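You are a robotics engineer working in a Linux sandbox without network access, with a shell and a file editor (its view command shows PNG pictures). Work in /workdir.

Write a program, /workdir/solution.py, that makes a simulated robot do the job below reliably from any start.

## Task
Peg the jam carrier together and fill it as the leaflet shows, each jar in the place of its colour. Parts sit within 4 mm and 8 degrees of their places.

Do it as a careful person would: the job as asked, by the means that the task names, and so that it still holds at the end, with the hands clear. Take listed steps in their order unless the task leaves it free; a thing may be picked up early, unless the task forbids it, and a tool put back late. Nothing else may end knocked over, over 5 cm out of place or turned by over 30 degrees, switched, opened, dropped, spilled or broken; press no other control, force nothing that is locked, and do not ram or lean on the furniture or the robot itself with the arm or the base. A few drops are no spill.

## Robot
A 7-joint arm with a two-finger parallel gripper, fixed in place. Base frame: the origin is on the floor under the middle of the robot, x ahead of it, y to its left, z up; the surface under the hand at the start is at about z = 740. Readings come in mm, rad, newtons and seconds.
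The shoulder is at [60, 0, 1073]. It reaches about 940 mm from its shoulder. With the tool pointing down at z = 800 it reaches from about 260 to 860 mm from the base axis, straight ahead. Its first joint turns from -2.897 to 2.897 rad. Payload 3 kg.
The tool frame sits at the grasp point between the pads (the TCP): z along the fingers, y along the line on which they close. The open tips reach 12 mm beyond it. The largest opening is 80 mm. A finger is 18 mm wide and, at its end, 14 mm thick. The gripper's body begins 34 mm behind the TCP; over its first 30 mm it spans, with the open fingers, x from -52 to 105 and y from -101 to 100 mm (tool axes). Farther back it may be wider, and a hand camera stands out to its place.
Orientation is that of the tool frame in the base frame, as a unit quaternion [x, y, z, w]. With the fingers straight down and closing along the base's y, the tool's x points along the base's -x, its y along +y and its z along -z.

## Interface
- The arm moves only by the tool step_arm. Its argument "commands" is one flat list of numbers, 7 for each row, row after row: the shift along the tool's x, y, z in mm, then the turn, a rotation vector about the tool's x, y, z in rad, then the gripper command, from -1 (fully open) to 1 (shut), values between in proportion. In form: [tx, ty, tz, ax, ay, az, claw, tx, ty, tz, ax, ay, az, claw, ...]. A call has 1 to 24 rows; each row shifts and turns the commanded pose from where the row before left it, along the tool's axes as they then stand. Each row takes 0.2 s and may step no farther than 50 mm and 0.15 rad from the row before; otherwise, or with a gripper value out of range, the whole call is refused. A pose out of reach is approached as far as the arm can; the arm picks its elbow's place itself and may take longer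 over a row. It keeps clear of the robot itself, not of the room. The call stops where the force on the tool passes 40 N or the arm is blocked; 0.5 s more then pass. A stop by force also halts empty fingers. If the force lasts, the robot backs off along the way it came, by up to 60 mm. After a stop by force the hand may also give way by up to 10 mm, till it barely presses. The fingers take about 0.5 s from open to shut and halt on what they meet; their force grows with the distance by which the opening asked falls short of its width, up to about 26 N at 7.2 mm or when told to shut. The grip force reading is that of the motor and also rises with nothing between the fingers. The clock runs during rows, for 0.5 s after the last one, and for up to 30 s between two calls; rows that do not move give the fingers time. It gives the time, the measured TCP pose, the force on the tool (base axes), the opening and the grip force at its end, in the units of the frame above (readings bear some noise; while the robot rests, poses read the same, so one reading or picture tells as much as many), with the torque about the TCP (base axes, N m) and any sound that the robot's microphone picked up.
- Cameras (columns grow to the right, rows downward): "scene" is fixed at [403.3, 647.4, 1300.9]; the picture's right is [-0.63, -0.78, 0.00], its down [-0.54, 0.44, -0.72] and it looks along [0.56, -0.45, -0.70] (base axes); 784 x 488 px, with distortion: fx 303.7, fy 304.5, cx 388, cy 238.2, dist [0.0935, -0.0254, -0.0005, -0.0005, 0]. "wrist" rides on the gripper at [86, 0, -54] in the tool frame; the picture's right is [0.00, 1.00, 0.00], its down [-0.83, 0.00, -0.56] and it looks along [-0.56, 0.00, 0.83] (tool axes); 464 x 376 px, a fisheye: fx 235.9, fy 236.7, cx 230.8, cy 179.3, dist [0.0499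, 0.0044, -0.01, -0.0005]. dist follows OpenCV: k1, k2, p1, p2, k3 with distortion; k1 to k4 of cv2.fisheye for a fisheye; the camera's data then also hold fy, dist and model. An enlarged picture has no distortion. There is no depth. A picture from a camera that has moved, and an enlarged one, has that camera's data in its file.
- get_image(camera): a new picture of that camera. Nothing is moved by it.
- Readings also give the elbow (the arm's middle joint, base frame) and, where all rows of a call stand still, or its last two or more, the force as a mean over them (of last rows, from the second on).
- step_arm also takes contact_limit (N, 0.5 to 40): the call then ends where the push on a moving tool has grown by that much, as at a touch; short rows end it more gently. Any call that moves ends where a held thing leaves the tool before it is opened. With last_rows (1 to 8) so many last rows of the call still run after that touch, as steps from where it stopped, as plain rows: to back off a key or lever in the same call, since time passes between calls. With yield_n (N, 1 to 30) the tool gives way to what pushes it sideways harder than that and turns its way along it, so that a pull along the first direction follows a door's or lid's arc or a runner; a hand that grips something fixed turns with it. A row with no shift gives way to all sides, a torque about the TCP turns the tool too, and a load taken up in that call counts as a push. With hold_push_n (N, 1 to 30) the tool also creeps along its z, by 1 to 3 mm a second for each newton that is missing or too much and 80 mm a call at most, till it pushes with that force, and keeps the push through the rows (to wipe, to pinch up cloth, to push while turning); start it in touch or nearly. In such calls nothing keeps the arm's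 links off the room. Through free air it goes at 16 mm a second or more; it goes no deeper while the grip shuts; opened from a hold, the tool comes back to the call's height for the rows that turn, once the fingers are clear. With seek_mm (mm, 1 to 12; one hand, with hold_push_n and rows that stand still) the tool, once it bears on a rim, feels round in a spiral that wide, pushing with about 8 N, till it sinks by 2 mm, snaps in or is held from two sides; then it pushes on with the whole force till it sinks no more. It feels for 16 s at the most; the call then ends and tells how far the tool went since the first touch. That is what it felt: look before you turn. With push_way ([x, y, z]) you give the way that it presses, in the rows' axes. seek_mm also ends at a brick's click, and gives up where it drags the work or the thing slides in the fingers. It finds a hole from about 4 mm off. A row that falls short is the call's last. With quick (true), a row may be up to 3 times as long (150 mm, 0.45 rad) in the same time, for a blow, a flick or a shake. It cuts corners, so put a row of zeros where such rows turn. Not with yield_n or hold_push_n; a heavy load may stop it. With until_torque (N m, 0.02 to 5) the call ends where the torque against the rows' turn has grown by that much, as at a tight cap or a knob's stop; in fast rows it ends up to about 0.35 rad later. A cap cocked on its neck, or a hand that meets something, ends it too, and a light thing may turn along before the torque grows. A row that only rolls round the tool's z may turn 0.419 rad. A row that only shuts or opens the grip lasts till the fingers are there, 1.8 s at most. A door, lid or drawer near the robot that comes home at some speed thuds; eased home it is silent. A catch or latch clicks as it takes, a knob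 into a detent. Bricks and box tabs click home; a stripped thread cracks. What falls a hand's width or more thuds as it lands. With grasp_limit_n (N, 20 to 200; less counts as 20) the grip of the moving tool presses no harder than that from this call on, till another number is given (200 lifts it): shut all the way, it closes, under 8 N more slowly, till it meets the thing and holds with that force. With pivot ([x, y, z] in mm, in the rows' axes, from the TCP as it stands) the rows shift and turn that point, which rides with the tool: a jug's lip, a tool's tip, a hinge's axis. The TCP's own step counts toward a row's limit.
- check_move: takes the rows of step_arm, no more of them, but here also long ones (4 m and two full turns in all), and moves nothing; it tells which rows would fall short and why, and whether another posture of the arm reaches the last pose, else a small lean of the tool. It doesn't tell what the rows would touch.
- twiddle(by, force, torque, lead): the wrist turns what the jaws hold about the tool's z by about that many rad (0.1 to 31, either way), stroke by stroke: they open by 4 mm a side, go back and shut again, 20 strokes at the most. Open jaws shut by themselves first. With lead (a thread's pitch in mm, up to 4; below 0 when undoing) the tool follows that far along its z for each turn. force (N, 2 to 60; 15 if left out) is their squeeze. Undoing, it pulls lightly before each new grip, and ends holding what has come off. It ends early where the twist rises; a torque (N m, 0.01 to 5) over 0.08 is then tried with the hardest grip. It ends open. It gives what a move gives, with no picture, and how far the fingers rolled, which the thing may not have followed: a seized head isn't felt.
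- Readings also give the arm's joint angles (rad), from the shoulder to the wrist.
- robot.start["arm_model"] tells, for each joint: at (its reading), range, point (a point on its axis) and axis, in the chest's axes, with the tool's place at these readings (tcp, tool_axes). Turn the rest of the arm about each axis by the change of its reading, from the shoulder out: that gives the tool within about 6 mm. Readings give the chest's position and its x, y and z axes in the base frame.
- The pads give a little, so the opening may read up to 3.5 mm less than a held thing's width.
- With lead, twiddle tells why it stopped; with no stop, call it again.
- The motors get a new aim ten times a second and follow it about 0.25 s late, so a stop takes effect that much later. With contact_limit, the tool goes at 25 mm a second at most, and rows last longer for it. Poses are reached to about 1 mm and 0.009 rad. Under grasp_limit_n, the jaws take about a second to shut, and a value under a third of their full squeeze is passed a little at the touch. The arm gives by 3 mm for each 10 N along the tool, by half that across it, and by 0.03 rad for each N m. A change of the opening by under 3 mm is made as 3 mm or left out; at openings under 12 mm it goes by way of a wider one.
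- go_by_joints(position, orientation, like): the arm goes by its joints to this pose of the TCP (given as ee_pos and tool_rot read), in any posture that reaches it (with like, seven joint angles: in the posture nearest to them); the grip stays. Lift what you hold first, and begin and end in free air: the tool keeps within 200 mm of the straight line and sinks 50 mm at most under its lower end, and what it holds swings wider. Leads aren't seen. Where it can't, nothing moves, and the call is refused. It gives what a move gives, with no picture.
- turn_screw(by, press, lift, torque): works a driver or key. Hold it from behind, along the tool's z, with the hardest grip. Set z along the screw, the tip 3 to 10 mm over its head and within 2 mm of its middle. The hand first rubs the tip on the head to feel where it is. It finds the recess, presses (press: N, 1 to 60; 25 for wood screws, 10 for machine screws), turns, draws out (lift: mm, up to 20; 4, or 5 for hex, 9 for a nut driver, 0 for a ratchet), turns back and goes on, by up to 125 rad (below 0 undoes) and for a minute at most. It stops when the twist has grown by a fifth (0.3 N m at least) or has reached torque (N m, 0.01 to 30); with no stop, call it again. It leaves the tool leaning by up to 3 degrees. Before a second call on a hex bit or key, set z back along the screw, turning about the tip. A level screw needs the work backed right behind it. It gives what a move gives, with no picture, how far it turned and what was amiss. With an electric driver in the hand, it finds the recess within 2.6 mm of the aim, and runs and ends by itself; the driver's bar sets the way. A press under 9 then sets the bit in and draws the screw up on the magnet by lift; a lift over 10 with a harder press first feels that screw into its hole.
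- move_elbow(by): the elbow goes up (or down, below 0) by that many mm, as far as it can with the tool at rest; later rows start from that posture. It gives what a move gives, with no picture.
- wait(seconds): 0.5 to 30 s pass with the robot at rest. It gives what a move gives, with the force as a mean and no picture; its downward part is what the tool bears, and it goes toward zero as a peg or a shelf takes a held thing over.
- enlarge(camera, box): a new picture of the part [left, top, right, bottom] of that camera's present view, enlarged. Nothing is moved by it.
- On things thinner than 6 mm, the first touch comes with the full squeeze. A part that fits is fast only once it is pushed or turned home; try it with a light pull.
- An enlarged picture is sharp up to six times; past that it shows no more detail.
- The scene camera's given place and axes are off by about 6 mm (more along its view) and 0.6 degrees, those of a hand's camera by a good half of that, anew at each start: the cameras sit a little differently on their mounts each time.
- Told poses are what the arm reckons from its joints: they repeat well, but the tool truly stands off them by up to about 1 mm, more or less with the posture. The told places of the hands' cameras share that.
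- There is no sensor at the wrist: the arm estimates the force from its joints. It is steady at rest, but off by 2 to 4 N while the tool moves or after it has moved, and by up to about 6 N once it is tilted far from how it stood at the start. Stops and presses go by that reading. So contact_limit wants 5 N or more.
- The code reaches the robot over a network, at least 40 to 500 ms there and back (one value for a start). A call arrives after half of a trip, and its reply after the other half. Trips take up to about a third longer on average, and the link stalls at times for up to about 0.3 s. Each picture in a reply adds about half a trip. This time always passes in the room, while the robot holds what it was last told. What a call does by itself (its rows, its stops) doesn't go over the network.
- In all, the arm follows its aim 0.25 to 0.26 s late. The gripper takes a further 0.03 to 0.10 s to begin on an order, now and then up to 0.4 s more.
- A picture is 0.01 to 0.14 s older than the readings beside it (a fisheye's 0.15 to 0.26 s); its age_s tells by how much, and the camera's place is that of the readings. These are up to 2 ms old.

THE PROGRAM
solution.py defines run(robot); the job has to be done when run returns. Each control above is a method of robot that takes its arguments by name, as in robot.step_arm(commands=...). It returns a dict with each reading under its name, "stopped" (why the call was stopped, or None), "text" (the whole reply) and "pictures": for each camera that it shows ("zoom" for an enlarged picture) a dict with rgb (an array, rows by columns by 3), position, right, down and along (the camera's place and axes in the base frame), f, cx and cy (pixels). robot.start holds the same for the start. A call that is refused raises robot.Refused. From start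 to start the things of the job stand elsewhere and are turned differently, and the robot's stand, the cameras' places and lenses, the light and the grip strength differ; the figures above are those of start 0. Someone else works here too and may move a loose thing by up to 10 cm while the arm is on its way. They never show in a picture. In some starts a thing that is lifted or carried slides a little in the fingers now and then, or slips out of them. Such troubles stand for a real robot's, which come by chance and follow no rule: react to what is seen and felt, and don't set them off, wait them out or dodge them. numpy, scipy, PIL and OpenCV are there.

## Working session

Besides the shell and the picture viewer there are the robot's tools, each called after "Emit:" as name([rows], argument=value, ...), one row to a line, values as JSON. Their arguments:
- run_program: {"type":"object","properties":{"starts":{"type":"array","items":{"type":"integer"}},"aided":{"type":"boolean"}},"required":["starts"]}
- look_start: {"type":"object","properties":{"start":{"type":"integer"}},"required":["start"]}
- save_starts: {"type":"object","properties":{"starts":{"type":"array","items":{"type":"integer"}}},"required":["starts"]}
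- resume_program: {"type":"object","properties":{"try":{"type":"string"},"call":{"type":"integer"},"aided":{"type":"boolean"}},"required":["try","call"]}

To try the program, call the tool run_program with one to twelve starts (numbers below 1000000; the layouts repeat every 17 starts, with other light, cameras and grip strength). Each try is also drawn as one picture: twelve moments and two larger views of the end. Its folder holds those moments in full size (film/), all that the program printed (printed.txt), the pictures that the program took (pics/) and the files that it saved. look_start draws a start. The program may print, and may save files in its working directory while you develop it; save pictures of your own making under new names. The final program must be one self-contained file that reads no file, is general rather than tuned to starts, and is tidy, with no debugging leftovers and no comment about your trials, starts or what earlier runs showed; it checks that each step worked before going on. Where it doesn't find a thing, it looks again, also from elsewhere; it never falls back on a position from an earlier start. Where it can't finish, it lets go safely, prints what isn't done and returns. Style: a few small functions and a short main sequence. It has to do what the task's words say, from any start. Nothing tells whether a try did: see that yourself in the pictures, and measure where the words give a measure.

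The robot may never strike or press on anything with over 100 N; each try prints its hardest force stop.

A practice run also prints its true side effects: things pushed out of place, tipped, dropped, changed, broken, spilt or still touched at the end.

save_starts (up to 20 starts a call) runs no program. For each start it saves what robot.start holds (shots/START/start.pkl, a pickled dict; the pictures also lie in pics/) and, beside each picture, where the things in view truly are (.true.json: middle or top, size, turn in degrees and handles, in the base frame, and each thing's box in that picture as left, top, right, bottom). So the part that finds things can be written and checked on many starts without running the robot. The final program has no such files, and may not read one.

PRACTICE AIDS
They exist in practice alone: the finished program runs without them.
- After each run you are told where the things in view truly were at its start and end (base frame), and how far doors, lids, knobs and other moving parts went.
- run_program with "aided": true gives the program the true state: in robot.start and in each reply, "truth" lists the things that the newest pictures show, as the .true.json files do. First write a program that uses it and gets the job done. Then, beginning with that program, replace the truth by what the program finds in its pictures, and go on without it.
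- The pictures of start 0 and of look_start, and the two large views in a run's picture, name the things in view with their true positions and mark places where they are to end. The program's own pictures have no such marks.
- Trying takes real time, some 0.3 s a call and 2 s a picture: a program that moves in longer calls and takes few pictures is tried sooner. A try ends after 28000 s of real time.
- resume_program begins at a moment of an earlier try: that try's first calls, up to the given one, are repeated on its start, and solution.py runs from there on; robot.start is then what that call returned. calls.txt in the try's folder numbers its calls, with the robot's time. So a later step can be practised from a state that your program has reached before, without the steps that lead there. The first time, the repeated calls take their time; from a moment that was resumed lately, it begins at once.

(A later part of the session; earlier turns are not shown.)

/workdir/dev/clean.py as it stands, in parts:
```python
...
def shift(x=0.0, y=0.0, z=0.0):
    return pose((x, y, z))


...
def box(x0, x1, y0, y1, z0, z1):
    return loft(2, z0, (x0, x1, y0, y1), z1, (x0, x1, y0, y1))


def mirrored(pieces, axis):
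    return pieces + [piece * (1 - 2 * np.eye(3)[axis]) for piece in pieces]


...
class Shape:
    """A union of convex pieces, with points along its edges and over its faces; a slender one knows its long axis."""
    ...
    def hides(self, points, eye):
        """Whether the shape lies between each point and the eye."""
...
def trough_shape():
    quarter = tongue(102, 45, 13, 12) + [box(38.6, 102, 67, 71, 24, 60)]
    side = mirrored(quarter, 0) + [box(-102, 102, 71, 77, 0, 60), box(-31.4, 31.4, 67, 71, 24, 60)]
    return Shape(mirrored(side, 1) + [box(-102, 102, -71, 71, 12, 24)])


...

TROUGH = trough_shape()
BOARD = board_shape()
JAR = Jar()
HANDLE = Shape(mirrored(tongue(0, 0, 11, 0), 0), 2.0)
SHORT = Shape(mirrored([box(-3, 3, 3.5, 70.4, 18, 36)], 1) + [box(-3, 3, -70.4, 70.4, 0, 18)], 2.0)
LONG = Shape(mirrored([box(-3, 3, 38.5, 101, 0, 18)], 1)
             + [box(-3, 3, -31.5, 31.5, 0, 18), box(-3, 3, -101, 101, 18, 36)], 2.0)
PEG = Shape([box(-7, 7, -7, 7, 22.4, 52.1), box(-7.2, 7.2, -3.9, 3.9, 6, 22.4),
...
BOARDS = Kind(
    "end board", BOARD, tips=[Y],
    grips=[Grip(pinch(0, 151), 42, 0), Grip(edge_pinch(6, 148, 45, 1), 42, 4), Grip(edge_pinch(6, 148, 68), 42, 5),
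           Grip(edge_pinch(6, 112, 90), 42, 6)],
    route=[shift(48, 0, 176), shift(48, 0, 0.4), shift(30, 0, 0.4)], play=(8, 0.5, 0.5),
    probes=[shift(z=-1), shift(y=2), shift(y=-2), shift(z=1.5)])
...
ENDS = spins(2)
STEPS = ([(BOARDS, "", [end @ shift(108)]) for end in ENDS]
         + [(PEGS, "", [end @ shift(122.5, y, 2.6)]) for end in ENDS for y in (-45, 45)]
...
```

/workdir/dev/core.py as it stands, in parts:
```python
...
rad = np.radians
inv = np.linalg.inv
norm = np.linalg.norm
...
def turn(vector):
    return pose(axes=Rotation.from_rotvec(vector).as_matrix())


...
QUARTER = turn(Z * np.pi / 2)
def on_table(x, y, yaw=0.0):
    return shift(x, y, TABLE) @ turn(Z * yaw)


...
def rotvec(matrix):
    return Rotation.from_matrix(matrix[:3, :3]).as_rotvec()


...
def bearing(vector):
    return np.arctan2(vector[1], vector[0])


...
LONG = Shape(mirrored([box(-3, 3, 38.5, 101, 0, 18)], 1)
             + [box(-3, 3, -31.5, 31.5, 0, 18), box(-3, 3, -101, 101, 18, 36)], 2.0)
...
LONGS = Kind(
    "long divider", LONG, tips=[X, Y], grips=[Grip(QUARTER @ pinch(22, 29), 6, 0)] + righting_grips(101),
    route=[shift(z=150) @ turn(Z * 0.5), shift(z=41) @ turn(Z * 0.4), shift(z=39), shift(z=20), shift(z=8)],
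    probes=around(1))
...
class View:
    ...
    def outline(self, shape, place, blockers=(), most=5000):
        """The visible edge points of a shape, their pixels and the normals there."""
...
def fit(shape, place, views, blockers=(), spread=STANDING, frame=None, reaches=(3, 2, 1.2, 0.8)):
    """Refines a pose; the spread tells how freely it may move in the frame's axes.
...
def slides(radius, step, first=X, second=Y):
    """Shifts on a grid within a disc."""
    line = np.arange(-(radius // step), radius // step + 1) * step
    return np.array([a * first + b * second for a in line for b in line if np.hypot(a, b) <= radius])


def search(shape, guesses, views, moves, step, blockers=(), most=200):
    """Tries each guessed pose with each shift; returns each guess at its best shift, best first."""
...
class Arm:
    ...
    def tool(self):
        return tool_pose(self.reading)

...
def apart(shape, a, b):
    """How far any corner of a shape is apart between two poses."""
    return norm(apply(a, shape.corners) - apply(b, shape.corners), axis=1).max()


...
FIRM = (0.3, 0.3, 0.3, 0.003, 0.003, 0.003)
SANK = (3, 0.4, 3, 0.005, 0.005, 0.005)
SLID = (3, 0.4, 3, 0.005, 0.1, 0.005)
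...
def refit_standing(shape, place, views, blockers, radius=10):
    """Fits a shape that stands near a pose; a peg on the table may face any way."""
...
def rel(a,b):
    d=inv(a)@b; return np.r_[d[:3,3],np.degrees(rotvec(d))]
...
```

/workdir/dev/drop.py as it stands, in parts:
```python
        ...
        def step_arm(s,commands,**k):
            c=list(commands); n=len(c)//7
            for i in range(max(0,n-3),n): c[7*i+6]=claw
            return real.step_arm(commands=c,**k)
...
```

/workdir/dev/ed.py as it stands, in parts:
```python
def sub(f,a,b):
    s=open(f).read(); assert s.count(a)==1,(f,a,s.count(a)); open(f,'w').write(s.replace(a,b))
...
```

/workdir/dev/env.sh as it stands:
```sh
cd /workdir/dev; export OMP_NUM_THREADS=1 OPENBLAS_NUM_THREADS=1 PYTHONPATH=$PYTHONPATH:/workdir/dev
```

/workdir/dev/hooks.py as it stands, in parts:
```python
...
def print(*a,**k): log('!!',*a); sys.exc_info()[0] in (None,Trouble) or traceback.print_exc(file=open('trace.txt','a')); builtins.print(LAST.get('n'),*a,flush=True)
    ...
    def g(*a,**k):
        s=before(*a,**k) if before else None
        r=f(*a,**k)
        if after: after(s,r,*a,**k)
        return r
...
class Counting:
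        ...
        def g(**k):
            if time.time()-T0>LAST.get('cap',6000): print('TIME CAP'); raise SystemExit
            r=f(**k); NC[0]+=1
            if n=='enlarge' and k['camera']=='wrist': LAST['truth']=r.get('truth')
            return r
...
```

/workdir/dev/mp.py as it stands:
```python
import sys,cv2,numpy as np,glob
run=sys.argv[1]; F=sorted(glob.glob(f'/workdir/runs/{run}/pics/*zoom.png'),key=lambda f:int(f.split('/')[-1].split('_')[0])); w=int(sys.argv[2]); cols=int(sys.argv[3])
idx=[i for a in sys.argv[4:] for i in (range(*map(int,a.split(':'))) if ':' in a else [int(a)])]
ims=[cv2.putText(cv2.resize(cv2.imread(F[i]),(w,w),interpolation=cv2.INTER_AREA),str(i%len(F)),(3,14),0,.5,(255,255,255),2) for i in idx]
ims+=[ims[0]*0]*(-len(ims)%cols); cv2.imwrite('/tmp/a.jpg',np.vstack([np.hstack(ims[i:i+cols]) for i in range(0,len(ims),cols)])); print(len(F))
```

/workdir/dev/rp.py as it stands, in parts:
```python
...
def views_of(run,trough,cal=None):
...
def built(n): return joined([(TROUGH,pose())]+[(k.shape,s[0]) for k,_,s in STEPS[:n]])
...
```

View /tmp/a.jpg

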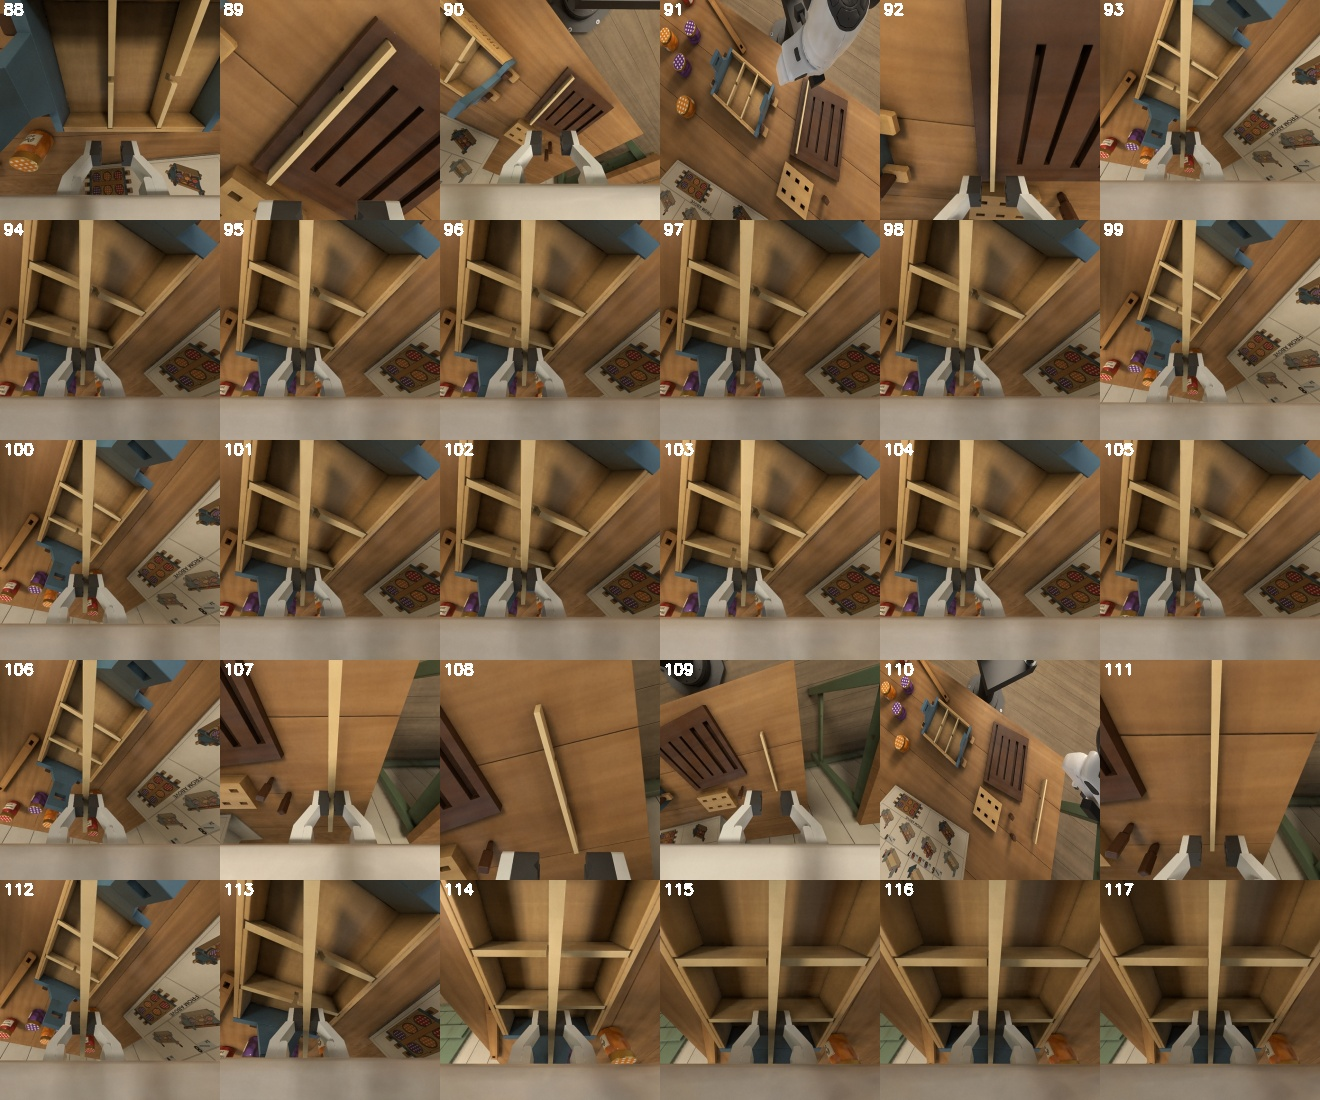

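```bash
cd /workdir/dev; . ./env.sh; cat > t46.py <<'E'
from rp import *
def test(run,tr,idx):
    get=views_of(run,tr); g=LONGS.grips[0].pose
    for i in idx:
        v=get(i,6); tool=v.tool; place=tool@inv(g); out=[i]
        step=2.5/norm(LONG.corners-g[:3,3],axis=1).max()
        for sp in (FIRM,SANK,SLID):
            p,s=fit(LONG,place,[v],[],sp,tool); out+=['|%.2f'%s,rel(tool,p@g)[[0,2,4]]]
        G=[tool@turn(Y*a)@inv(g) for a in np.arange(-.35,.35,step)]
        for st in search(LONG,G,[v],slides(28,1.3,tool[:3,0],tool[:3,2]),1.3)[:3]:
            p,s=fit(LONG,st,[v],[],SLID,tool); out+=['|S%.2f'%s,rel(tool,p@g)[[0,2,4]],'%.2f'%(apart(LONG,p,place)/300)]
        print(*out)
test('034_start49',(452,305,-48),(93,94,95,99,100,107,112,113,114))
E
python3 t46.py; python3 mp.py 034_start56 166 8 96:136
```

```text
cal 0.9156678 [-3.6  0.5 -3.6 -0.2  0.3 -0.3]
93 |0.75 [-0.  0.  0.] |0.73 [-0.1  0.7  0. ] |0.74 [-0.   0.8  0.6] |S0.75 [-11.4  23.7  -5. ] 0.12 |S0.87 [-7.4 24.7 -3.3] 0.11 |S0.98 [-10.8  22.6  -0.6] 0.09
94 |0.31 [ 0.  0. -0.] |0.44 [-0.2  1.4 -0. ] |0.53 [0.2 2.  6.7] |S0.34 [-4.9 27.2  4.4] 0.11 |S0.49 [-11.5  23.2  -2.7] 0.11 |S0.12 [-5.3 27.1 -1.9] 0.11
95 |0.27 [ 0.  0. -0.] |0.52 [-0.2  1.5 -0. ] |0.66 [-0.2  1.6 -4.4] |S0.72 [-7.  24.6 10.1] 0.13 |S0.80 [-11.6  21.4  -1.2] 0.09 |S0.69 [-5.1 24.6  7.9] 0.12
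99 |0.28 [-0.  0. -0.] |0.61 [-0.1  0.9 -0. ] |0.77 [-0.2  1.5 -4.7] |S0.75 [-5.8 24.8  7.4] 0.12 |S0.75 [-4.8 24.7  7.9] 0.12 |S0.72 [-3.2 26.1  6. ] 0.12
100 |0.27 [-0.  0. -0.] |0.56 [-0.1  0.9 -0. ] |0.75 [-0.2  1.4 -4.7] |S0.77 [-11.4  23.2  -3.8] 0.11 |S0.76 [-10.2  22.6  -3.7] 0.11 |S0.77 [-10.6  22.3  -3.3] 0.11
107 |0.72 [-0.  0. -0.] |0.70 [0.  0.7 0. ] |0.86 [-0.1  1.5 -5.2] |S0.83 [-13.   22.   -2.1] 0.10 |S0.84 [-12.7  22.8  -2.9] 0.11 |S0.84 [-10.3  22.9  -3.6] 0.11
112 |0.96 [-0. -0.  0.] |0.97 [-0.1 -0.6  0. ] |0.96 [-0.1 -0.5  0.5] |S0.61 [-24.9   7.6   3.7] 0.09 |S0.63 [-25.    6.    2.8] 0.09 |S0.62 [-24.    6.9   3.6] 0.09
113 |1.00 [-0. -0.  0.] |1.00 [-0.  -0.5  0. ] |1.00 [-0.  -0.4  0.4] |S0.90 [-24.1   8.3   4.6] 0.09 |S0.88 [-23.9   8.8   4.7] 0.10 |S0.62 [-24.9   7.7   3.7] 0.09
114 |1.00 [-0. -0.  0.] |1.00 [-0.1 -0.6  0. ] |1.00 [-0.1 -0.6  0.1] |S0.89 [-25.1   7.9   3.7] 0.10 |S0.91 [-25.3   7.4   3.7] 0.10 |S0.69 [-26.3   3.5   1. ] 0.09
288
```

View /tmp/a.jpg

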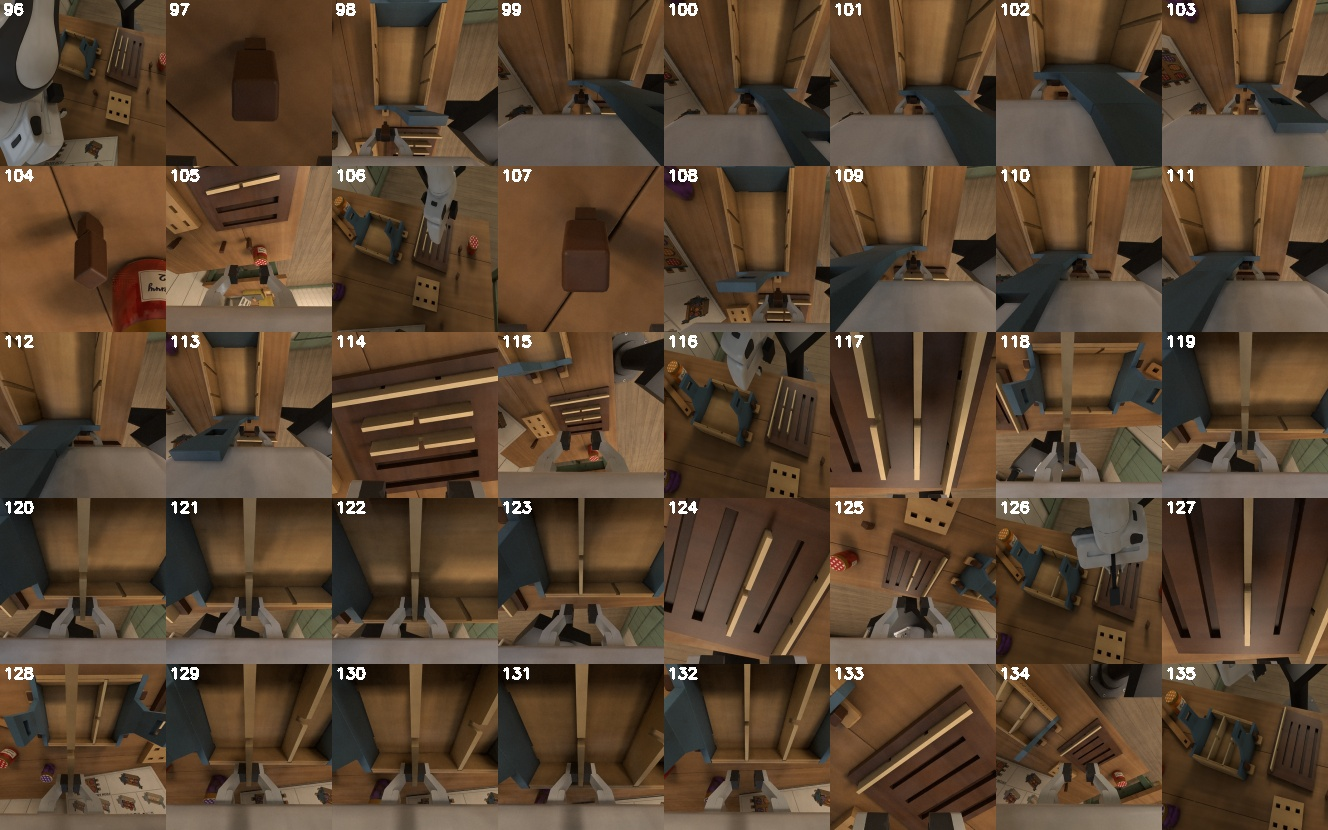

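```bash
cd /workdir/dev; . ./env.sh; cat > t46.py <<'E'
from rp import *
get=views_of('034_start49',(452,305,-48)); g=LONGS.grips[0].pose; ims=[]
for i in (93,99,112):
    v=get(i,6); im=cv2.resize(v.rgb,None,fx=2,fy=2,interpolation=cv2.INTER_CUBIC)
    for q in v.outline(LONG,v.tool@inv(g))[1][::2]: cv2.circle(im,(int(q[0]*2+1),int(q[1]*2+1)),1,(0,255,0),-1)
    ims.append(im[:,220:560,::-1])
cv2.imwrite('/tmp/a.jpg',np.hstack(ims)[:800])
E
python3 t46.py
```

```text
cal 0.9156678 [-3.6  0.5 -3.6 -0.2  0.3 -0.3]
```

View /tmp/a.jpg

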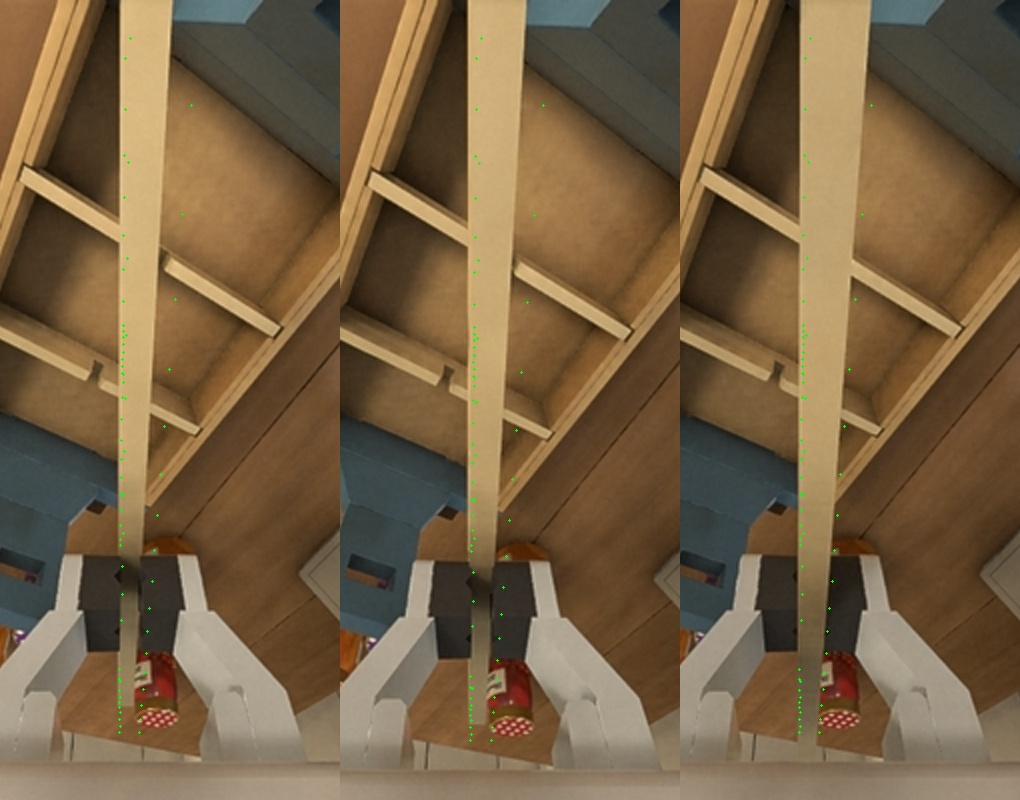

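```bash
cd /workdir/dev; . ./env.sh; cat ed.py; cat > /tmp/e.py <<'E'
from ed import *
sub('p1_geom.py','''TROUGH = trough_shape()
''','''class Slat(Shape):
    """Thin along x; seen edge-on, its far edges do not count, as they would only double the near ones."""

    def edges(self, eye):
        seen = ~self.hides(self.points * (Y + Z), eye * (Y + Z)) if abs(eye[0]) < 10 else slice(None)
        return self.points[seen], self.tangents[seen]


TROUGH = trough_shape()
''')
sub('p1_geom.py','SHORT = Shape(','SHORT = Slat(')
sub('p1_geom.py','''LONG = Shape(mirrored([box(-3, 3, 38.5, 101, 0, 18)], 1)
             + [''','''LONG = Slat(mirrored([box(-3, 3, 38.5, 101, 0, 18)], 1)
            + [''')
sub('p1_geom.py','[(BOARDS, "", [end @ shift(108)]) for end in ENDS]','[(BOARDS, "", [end @ shift(108)]) for end in ENDS[::-1]]')
E
python3 /tmp/e.py; sh build.sh; cp clean.py ../solution.py; cat > t46.py <<'E'
from rp import *
def test(run,tr,idx):
    get=views_of(run,tr); g=LONGS.grips[0].pose
    for i in idx:
        v=get(i,6); tool=v.tool; place=tool@inv(g); out=[i]
        step=2.5/norm(LONG.corners-g[:3,3],axis=1).max()
        for sp in (FIRM,SANK,SLID):
            p,s=fit(LONG,place,[v],[],sp,tool); out+=['|%.2f'%s,rel(tool,p@g)[[0,2,4]]]
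        G=[tool@turn(Y*a)@inv(g) for a in np.arange(-.35,.35,step)]
        for st in search(LONG,G,[v],slides(28,1.3,tool[:3,0],tool[:3,2]),1.3)[:3]:
            p,s=fit(LONG,st,[v],[],SLID,tool); out+=['|S%.2f'%s,rel(tool,p@g)[[0,2,4]],'%.2f'%(apart(LONG,p,place)/300)]
        print(*out)
test('034_start49',(452,305,-48),(93,94,99,107,112,113))
test('034_start56',(527,265,-49),(137,138,139,140,141))
E
python3 t46.py; python3 mp.py 034_start56 166 8 136:168
```

```text
def sub(f,a,b):
    s=open(f).read(); assert s.count(a)==1,(f,a,s.count(a)); open(f,'w').write(s.replace(a,b))
def between(f,a,b,new):
    s=open(f).read(); i=s.index(a); j=s.index(b,i) if b else len(s); open(f,'w').write(s[:i]+new+s[j:])
cal 0.9156678 [-3.6  0.5 -3.6 -0.2  0.3 -0.3]
93 |0.39 [ 0.  0. -0.] |0.57 [-0.  1. -0.] |0.53 [0.  1.  0.2] |S0.67 [-5.9 23.6 -2.9] 0.10 |S0.71 [-6.2 23.2 -2.5] 0.10 |S0.83 [-7.7 25.2  1.5] 0.09
94 |0.19 [ 0.  0. -0.] |0.46 [-0.2  1.4 -0. ] |0.65 [-0.2  1.4 -5.4] |S0.69 [-16.   21.9  -0.2] 0.09 |S0.69 [-20.3  19.1  -0.4] 0.10 |S0.49 [-22.9  16.3  -2.2] 0.11
99 |0.28 [ 0.  0. -0.] |0.63 [-0.1  0.9 -0. ] |0.81 [-0.2  1.3 -4.9] |S0.56 [-8.1 24.4  1.3] 0.09 |S0.54 [-8.4 24.8  1.1] 0.09 |S0.56 [-8.8 24.7  1.4] 0.09
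107 |0.12 [ 0.  0. -0.] |0.41 [-0.   0.5  0. ] |0.67 [-0.1  1.4 -5.2] |S0.54 [-10.4  21.9   1.6] 0.09 |S0.54 [-12.8  23.    1. ] 0.09 |S0.54 [-12.5  23.3   0.8] 0.09
112 |0.97 [ 0.  0. -0.] |0.97 [0.  0.7 0. ] |0.97 [-0.   0.7  0.7] |S0.40 [-24.5   5.9  -0.6] 0.09 |S0.38 [-25.9   7.6  -0.2] 0.09 |S0.38 [-24.7   7.2   0. ] 0.09
113 |1.00 [ 0.  0. -0.] |1.00 [0.  0.7 0. ] |1.00 [-0.   0.7  0.6] |S0.38 [-25.    7.5   0.7] 0.09 |S0.38 [-24.9   7.9   0.3] 0.09 |S0.38 [-25.2   7.5   0.6] 0.09
cal 0.9231083 [-0.4  1.2 -2.4  0.2 -0.2 -0. ]
137 |0.89 [ 0. -0.  0.] |0.88 [ 0.1 -0.7  0. ] |0.88 [ 0.  -0.3  0.9] |S0.80 [20.8  0.7  1.8] 0.07 |S0.75 [19.5  3.1  4.3] 0.08 |S0.72 [14.3  3.8  3.9] 0.06
138 |0.99 [ 0. -0.  0.] |1.00 [ 0.  -0.8  0. ] |1.00 [ 0.  -0.6  0.6] |S0.89 [15.6  1.6  2. ] 0.06 |S0.99 [9.1 1.2 2.2] 0.04 |S1.00 [11.7 -1.9 -0.8] 0.04
139 |1.00 [ 0. -0.  0.] |0.99 [ 0.  -0.9  0. ] |0.99 [ 0.  -0.7  0.6] |S0.99 [-27.4   0.8   1.8] 0.09 |S0.99 [-27.3  -0.2   1.6] 0.09 |S0.99 [-27.4   1.    1.8] 0.09
140 |1.00 [ 0. -0.  0.] |1.00 [ 0.  -0.9  0. ] |1.00 [ 0.  -0.7  0.5] |S1.00 [-27.4   0.7   1.7] 0.09 |S1.00 [-22.1   0.1   1.4] 0.07 |S1.00 [-18.1  -1.5   0.4] 0.06
141 |1.00 [ 0. -0.  0.] |1.00 [ 0.  -0.9  0. ] |1.00 [ 0.  -0.7  0.5] |S1.00 [-27.4   0.7   1.7] 0.09 |S1.00 [-23.4   0.1   1.4] 0.08 |S1.00 [-14.2  -1.4   0.5] 0.05
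288
```

View /tmp/a.jpg

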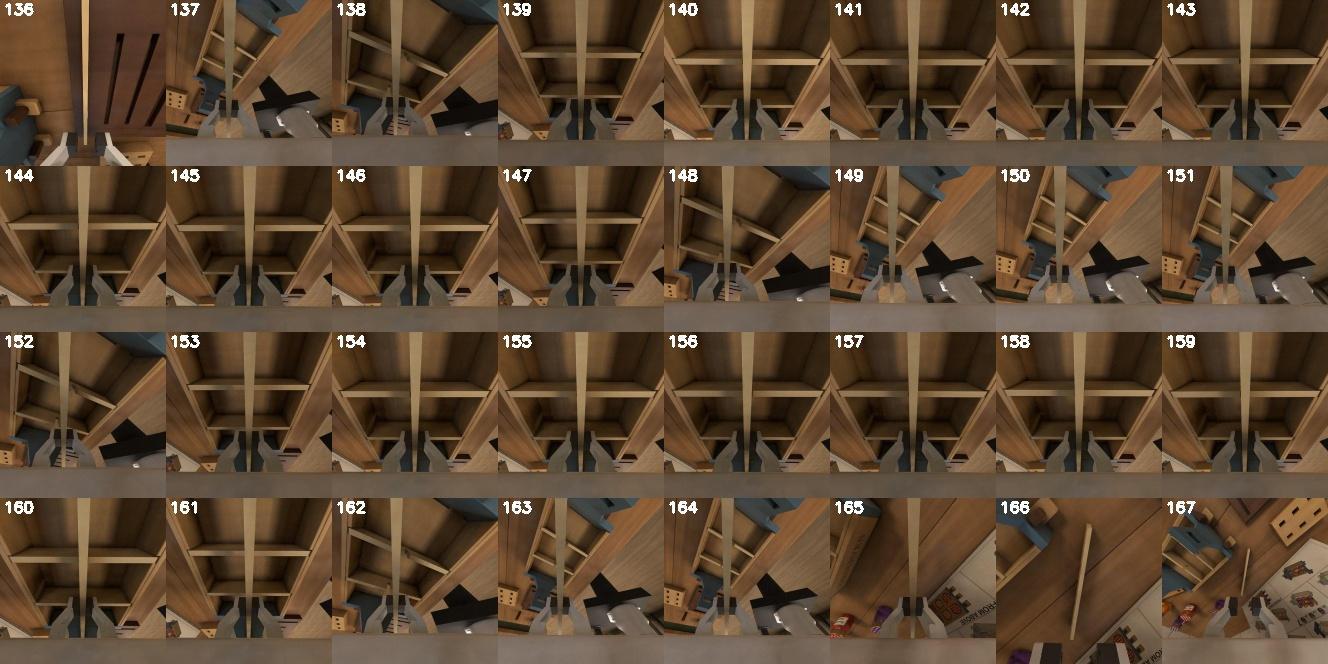

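```bash
cd /workdir/dev; . ./env.sh; cat > t46.py <<'E'
from rp import *
get=views_of('034_start56',(527,265,-49)); sh=built(8); g=LONGS.grips[0].pose
v=get(137,6); C,s=refit_standing(sh,on_table(527,265,rad(-49)),[v],[],30); print(s,C[:3,3])
if s<.6:
    G=[on_table(527,265,rad(a)) for a in range(-75,-30,2)]; C=search(sh,G,[v],slides(100,3),3)[0]; C,s=fit(sh,C,[v]); print(s,C[:3,3],np.degrees(bearing(C[:3,0])))
C0=C
for i in [*range(137,164),*range(170,177)]:
    v=get(i,6); C,s=refit_standing(sh,C,[v],[(LONG,v.tool@inv(g))]); P=inv(C)@v.tool@inv(g); seat=min((shift(z=24)@QUARTER@e for e in ENDS),key=lambda q:norm(rotvec(inv(q)@P)))
    print(i,'%.2f'%s,rel(C0,C)[[0,1,5]],'part in seat',rel(seat,P))
E
python3 t46.py
```

```text
cal 0.9231083 [-0.4  1.2 -2.4  0.2 -0.2 -0. ]
0.76248896 [545.4 248.6 740. ]
137 0.81 [-0.  -0.  -0.1] part in seat [  1.1   0.2 150.4   0.   -0.2  28.7]
138 0.85 [-0.4 -0.1  0. ] part in seat [-0.4 -0.3 40.3  0.   0.1 23.1]
139 0.87 [-0.7  0.1  0. ] part in seat [-0.6  0.2 38.7  0.3 -0.4  0.1]
140 0.82 [-0.7 -0.1 -0.1] part in seat [-0.  -0.2 20.2 -0.1 -0.1  0.2]
141 0.80 [-0.8  0.2 -0.1] part in seat [ 0.1 -0.3 19.7 -0.1 -0.1  0.3]
142 0.80 [-1.   0.4 -0. ] part in seat [ 1.  -0.1 19.6  0.3 -0.2  0.2]
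143 0.81 [-1.2  0.1  0. ] part in seat [-1.4  0.9 19.4  0.2 -0.2 -0. ]
144 0.80 [-1.2  0.4 -0. ] part in seat [-0.8  1.7 19.5  0.2 -0.2  0. ]
145 0.82 [-0.6  0.1  0.1] part in seat [ 0.8 -0.3 19.4 -0.2 -0.2  0.1]
146 0.84 [-1.4  0.4  0.1] part in seat [-0.9  0.  19.6  0.3 -0.1  0.1]
147 0.86 [-1. -0.  0.] part in seat [-0.1  0.5 38.8 -0.2 -0.2  0.1]
148 0.85 [-0.7  0.  -0. ] part in seat [ 0.3  0.6 41.   0.1 -0.2 23.1]
149 0.81 [-0.2  0.1 -0. ] part in seat [  0.3   0.8 148.7   0.1  -0.3  28.8]
150 0.79 [-0.1  0.2 -0. ] part in seat [  0.   -0.4 150.    0.4   0.1  29.1]
151 0.78 [-0.2  0.2 -0. ] part in seat [ -0.   -0.5 150.    0.4   0.1  29.1]
152 0.86 [-0.7 -0.2 -0. ] part in seat [-0.2 -0.8 41.2 -0.2  0.  23.2]
153 0.86 [-0.9 -0.   0. ] part in seat [-0.8  0.1 38.6  0.3 -0.1  0.1]
154 0.82 [-1.4  0.1  0. ] part in seat [-0.9 -0.1 19.6  0.3 -0.1  0.1]
155 0.83 [-1.3  0.4 -0. ] part in seat [-0.4 -0.1 19.4  0.2 -0.3  0.2]
156 0.82 [-1.2  0.6  0. ] part in seat [ 0.4  0.4 19.4  0.2 -0.3  0.1]
157 0.83 [-1.1  0.6  0. ] part in seat [-1.   0.  19.6  0.1  0.1  0.5]
158 0.79 [-1.2  0.7 -0. ] part in seat [-0.3  1.  19.6  0.2 -0.2  0.3]
159 0.80 [-1.2  1.  -0. ] part in seat [-0.4 -0.1 19.6  0.2 -0.2 -0.2]
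160 0.78 [-1.2  0.9 -0. ] part in seat [-0.2 -0.2 19.8 -0.2 -0.3  0.3]
161 0.88 [-1.2  0.5  0. ] part in seat [-0.1  0.3 38.6  0.2 -0.2  0.3]
162 0.85 [-0.6  0.5  0. ] part in seat [-0.6  0.8 40.5  0.   0.3 23. ]
163 0.79 [-0.3  0.6  0. ] part in seat [  0.3   1.4 147.9   0.5  -0.   28.7]
170 0.78 [-0.4  0.5 -0. ] part in seat [  0.3   0.6 150.2   0.1  -0.2  28.8]
171 0.85 [-0.7  0.5  0. ] part in seat [-0.3 -0.7 39.9 -0.2 -0.  23.1]
172 0.86 [-0.8  0.5  0. ] part in seat [-0.5  0.4 40.6  0.3 -0.  23.1]
173 0.86 [-0.9  0.6  0. ] part in seat [-0.8 -0.9 39.7 -0.  -0.1  0.1]
174 0.86 [-1.3  0.7  0. ] part in seat [ 0.3  0.3 19.8  0.1 -0.5  0.1]
175 0.85 [-1.3  0.5  0. ] part in seat [ 0.4  0.1 19.5  0.2 -0.4  0.1]
176 0.85 [-1.   0.5  0. ] part in seat [ 0.5  0.7 19.4  0.2 -0.1  0.1]
```

```bash
cd /workdir/runs; for f in 028_*/log.txt 029_*/log.txt; do awk -v f=$f '/^== STEP/{if(name!="")printf "%s%d ",name,n; name=substr($4,1,2); n=0} /stop:/{n++} END{printf "%s%d  %s\n",name,n,f}' $f | sed -e 's/\b[a-z][a-z]0 //g'; done; ls 034_start56/pics/*zoom.png | sed 's/.*\///' | sort -n | sed -n 141,143p; grep -n enlarge 034_start56/calls.txt | sed -n 141,143p
```

```text
 028_start17/log.txt
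sh1  028_start18/log.txt
pe1 ja1  028_start19/log.txt
pe1 lo2  028_start21/log.txt
ma1  028_start22/log.txt
pe1 lo1 ja1  028_start23/log.txt
 028_start24/log.txt
ma5 sh1 lo2  028_start25/log.txt
ja1  028_start26/log.txt
pe1 pe3 lo7  028_start28/log.txt
en1 ha1  029_start35/log.txt
pe1 ja1  029_start37/log.txt
pe1  029_start38/log.txt
pe1 lo6  029_start39/log.txt
ja1  029_start40/log.txt
lo2  029_start41/log.txt
 029_start42/log.txt
pe2 sh5 sh8 lo4 ja1 pe1  029_start43/log.txt
lo1 ha1  029_start44/log.txt
sh1  029_start45/log.txt
sh1 lo4 pe1  029_start46/log.txt
632_zoom.png
635_zoom.png
639_zoom.png
583:583 1087.2 s enlarge
586:586 1090.6 s enlarge
590:590 1095.2 s enlarge
```

```bash
cd /workdir/dev; . ./env.sh; cat > /workdir/solution.py <<'E'
import numpy as np
def run(robot):
    r=robot.start; print(r['ee_pos'],r['wrist_force'])
    def T():
        p=robot.enlarge(camera='wrist',box=[100,40,400,340]); print([(t['name'][:5],t['centre'],t['tilt']) for t in p['truth'] if 'divid' in t['name'] or 'trough' in t['name']])
    T()
    for d in [.6]*4+[-.6]*8+[.6]*4:
        r=robot.step_arm(commands=[d,0,0,0,0,0,1],hold_push_n=5); print(d,r['ee_pos'],r['wrist_force'],r['stopped'])
        if r['ee_pos'][2]<robot.start['ee_pos'][2]-4: break
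    T()
E
```

```text
(no output)
```

Emit:
resume_program(try="034_start56", call=590, aided=true)

```text
start 56: the program ran to its end; ended at 1112 s after 18 calls; force stops 0; side effects: jc long is still touched; picture: runs/040_start56/film.png
truly, at the start (base frame, mm): carrier trough middle [527.0, 265.0, 770.0], turned -49.0 degrees; end board middle [238.0, 496.0, 826.0], turned -50.0 degrees; short divider middle [293.0, 430.0, 763.0], turned -50.0 degrees; end board middle [265.0, 463.0, 826.0], turned -50.0 degrees; short divider middle [319.0, 399.0, 763.0], turned -50.0 degrees; long divider middle [344.0, 369.0, 763.0], turned 40.0 degrees; handle bar middle [438.0, 180.0, 746.0], turned -48.0 degrees; peg middle [543.0, 415.0, 766.0], turned -24.0 degrees; peg middle [580.0, 481.0, 766.0], turned -78.0 degrees; peg middle [607.0, 457.0, 766.0], turned 34.0 degrees; peg middle [421.0, 691.0, 766.0], turned 40.0 degrees; peg middle [269.0, 627.0, 766.0], turned -161.0 degrees; peg middle [644.0, 319.0, 766.0], turned 127.0 degrees; strawberry jam jar middle [600.0, 33.0, 773.0], turned 77.0 degrees; strawberry jam jar middle [838.0, 130.0, 773.0], turned -88.0 degrees; peach jam jar middle [822.0, -7.0, 773.0], turned -53.0 degrees
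truly, at the end (base frame, mm): carrier trough middle [546.0, 248.0, 770.0], turned -49.0 degrees; end board middle [475.0, 329.0, 821.0], turned -49.0 degrees; short divider middle [570.0, 222.0, 782.0], turned 131.0 degrees; end board middle [618.0, 165.0, 821.0], turned 131.0 degrees; short divider middle [523.0, 274.0, 782.0], turned -49.0 degrees; long divider middle [548.0, 249.0, 799.0], turned 131.0 degrees; handle bar middle [757.0, -1.0, 746.0], turned -67.0 degrees; peg middle [499.0, 370.0, 769.0], turned -49.0 degrees; peg middle [431.0, 310.0, 769.0], turned -49.0 degrees; peg middle [421.0, 691.0, 766.0], turned 40.0 degrees; peg middle [269.0, 627.0, 766.0], turned -161.0 degrees; strawberry jam jar middle [128.0, 596.0, 773.0], turned 1.0 degrees; strawberry jam jar middle [838.0, 130.0, 773.0], turned -88.0 degrees; peach jam jar middle [822.0, -7.0, 773.0], turned -53.0 degrees; peach jam jar middle [704.0, -39.0, 773.0], turned -131.0 degrees; grape jam jar middle [949.0, 23.0, 773.0], turned 144.0 degrees
[531.6, 266.4, 812.5] [0.2, 1.2, 0.8]
[('carri', [547.0, 247.0, 770.0], 0), ('short', [570.0, 221.0, 782.0], 0), ('short', [523.0, 273.0, 782.0], 0), ('long ', [548.0, 248.0, 801.0], 0)]
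0.6 [531.6, 266.3, 812.4] [-0.1, 0.7, 4.4] None
0.6 [531.5, 266.3, 812.4] [-0.1, 0.7, 4.5] None
0.6 [532.1, 266.0, 812.3] [-1.1, 0.4, 4.2] None
0.6 [532.4, 265.1, 810.5] [1.2, 1.9, -1.2] None
-0.6 [532.5, 265.2, 810.1] [0.5, 0.5, 3.8] None
-0.6 [532.3, 266.0, 810.3] [0.7, 0.8, 3.8] None
-0.6 [532.2, 266.3, 810.3] [-0.1, -0.5, 5.8] None
-0.6 [531.8, 266.3, 810.3] [1.1, -0.3, 4.9] None
-0.6 [531.8, 266.4, 810.3] [1.5, 0.0, 4.5] None
-0.6 [531.7, 266.6, 810.2] [2.9, -0.8, 4.6] None
-0.6 [531.5, 266.7, 810.2] [2.8, -1.1, 4.6] None
-0.6 [530.6, 267.4, 810.1] [2.7, -1.0, 4.5] None
0.6 [530.6, 267.4, 810.1] [0.7, -0.5, 4.7] None
0.6 [530.6, 267.4, 810.1] [0.7, -0.5, 4.8] None
0.6 [531.1, 267.2, 810.0] [-0.4, 0.0, 4.9] None
0.6 [531.2, 266.9, 810.1] [-1.2, 0.1, 5.4] None
[('carri', [546.0, 248.0, 770.0], 0), ('short', [570.0, 222.0, 782.0], 0), ('short', [523.0, 274.0, 782.0], 1), ('long ', [548.0, 249.0, 799.0], 0)]
```

```bash
cd /workdir/dev; . ./env.sh; cat > /workdir/solution.py <<'E'
import numpy as np
def run(robot):
    r=robot.start; print(r['ee_pos'],r['wrist_force'])
    def T():
        p=robot.enlarge(camera='wrist',box=[150,20,310,180]); print([(t['name'][:5],t['centre'],t['tilt']) for t in p['truth'] if 'divid' in t['name'] or 'trough' in t['name']])
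    robot.enlarge(camera='scene',box=[370,270,520,400])
    for d in [.8]*6+[-.8]*11:
        r=robot.step_arm(commands=[d,0,0,0,0,0,1],hold_push_n=7); print(d,r['ee_pos'],r['wrist_force'],r['stopped'])
        if r['ee_pos'][2]<robot.start['ee_pos'][2]-8: break
    T()
E
```

```text
(no output)
```

Emit:
resume_program(try="034_start56", call=590, aided=true)

```text
start 56: the program ran to its end; ended at 1113 s after 19 calls; force stops 1, the hardest at 40 N; side effects: jc cross1 is still touched; jc long is still touched; picture: runs/041_start56/film.png
truly, at the start (base frame, mm): carrier trough middle [527.0, 265.0, 770.0], turned -49.0 degrees; end board middle [238.0, 496.0, 826.0], turned -50.0 degrees; short divider middle [293.0, 430.0, 763.0], turned -50.0 degrees; end board middle [265.0, 463.0, 826.0], turned -50.0 degrees; short divider middle [319.0, 399.0, 763.0], turned -50.0 degrees; long divider middle [344.0, 369.0, 763.0], turned 40.0 degrees; handle bar middle [438.0, 180.0, 746.0], turned -48.0 degrees; peg middle [543.0, 415.0, 766.0], turned -24.0 degrees; peg middle [580.0, 481.0, 766.0], turned -78.0 degrees; peg middle [607.0, 457.0, 766.0], turned 34.0 degrees; peg middle [421.0, 691.0, 766.0], turned 40.0 degrees; peg middle [269.0, 627.0, 766.0], turned -161.0 degrees; peg middle [644.0, 319.0, 766.0], turned 127.0 degrees; strawberry jam jar middle [600.0, 33.0, 773.0], turned 77.0 degrees; strawberry jam jar middle [838.0, 130.0, 773.0], turned -88.0 degrees; peach jam jar middle [822.0, -7.0, 773.0], turned -53.0 degrees
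truly, at the end (base frame, mm): carrier trough middle [545.0, 249.0, 770.0], turned -49.0 degrees; end board middle [474.0, 330.0, 821.0], turned -49.0 degrees; short divider middle [569.0, 224.0, 782.0], turned 131.0 degrees; end board middle [617.0, 167.0, 821.0], turned 131.0 degrees; short divider middle [521.0, 276.0, 782.0], turned -49.0 degrees; long divider middle [546.0, 251.0, 799.0], turned 131.0 degrees; handle bar middle [757.0, -1.0, 746.0], turned -67.0 degrees; peg middle [498.0, 372.0, 769.0], turned -49.0 degrees; peg middle [431.0, 311.0, 769.0], turned -49.0 degrees; peg middle [421.0, 691.0, 766.0], turned 40.0 degrees; peg middle [269.0, 627.0, 766.0], turned -161.0 degrees; strawberry jam jar middle [128.0, 596.0, 773.0], turned 1.0 degrees; strawberry jam jar middle [838.0, 130.0, 773.0], turned -88.0 degrees; peach jam jar middle [822.0, -7.0, 773.0], turned -53.0 degrees; peach jam jar middle [704.0, -39.0, 773.0], turned -131.0 degrees; grape jam jar middle [949.0, 23.0, 773.0], turned 144.0 degrees
[531.6, 266.6, 812.5] [0.2, 1.2, 0.8]
0.8 [531.6, 266.6, 812.4] [-0.2, 1.3, 4.1] None
0.8 [531.9, 266.2, 812.5] [1.0, 1.7, -0.7] stopped in row 1: the force on the tool passed its limit at 40 N (the readings are from after the stop); the commanded pose is now the measured one
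0.8 [532.1, 266.1, 810.2] [-0.1, 0.8, 2.1] None
0.8 [532.5, 265.8, 810.1] [-2.1, 0.7, 5.0] None
0.8 [532.5, 265.8, 810.1] [-4.1, 1.0, 7.4] None
0.8 [532.8, 265.5, 810.1] [-3.4, 3.4, 5.7] None
-0.8 [532.8, 265.5, 810.1] [-3.8, 0.8, 6.2] None
-0.8 [532.8, 265.6, 810.1] [-1.8, -0.1, 5.8] None
-0.8 [532.8, 265.6, 810.1] [-1.7, 0.0, 5.8] None
-0.8 [532.7, 265.9, 810.0] [-0.9, -1.2, 7.7] None
-0.8 [532.2, 266.8, 810.1] [0.2, -0.9, 5.0] None
-0.8 [532.1, 266.9, 810.2] [0.9, -2.5, 7.0] None
-0.8 [532.1, 267.0, 810.2] [0.8, -2.2, 7.0] None
-0.8 [531.9, 267.1, 810.2] [2.4, -3.4, 6.6] None
-0.8 [530.9, 268.0, 810.1] [2.4, -1.5, 8.8] None
-0.8 [530.4, 268.4, 810.1] [2.4, -1.6, 7.1] None
-0.8 [530.2, 269.0, 810.0] [1.3, -2.6, 7.5] None
[('carri', [545.0, 249.0, 770.0], 0), ('short', [569.0, 224.0, 782.0], 0), ('short', [521.0, 276.0, 782.0], 0), ('long ', [546.0, 251.0, 799.0], 1)]
```

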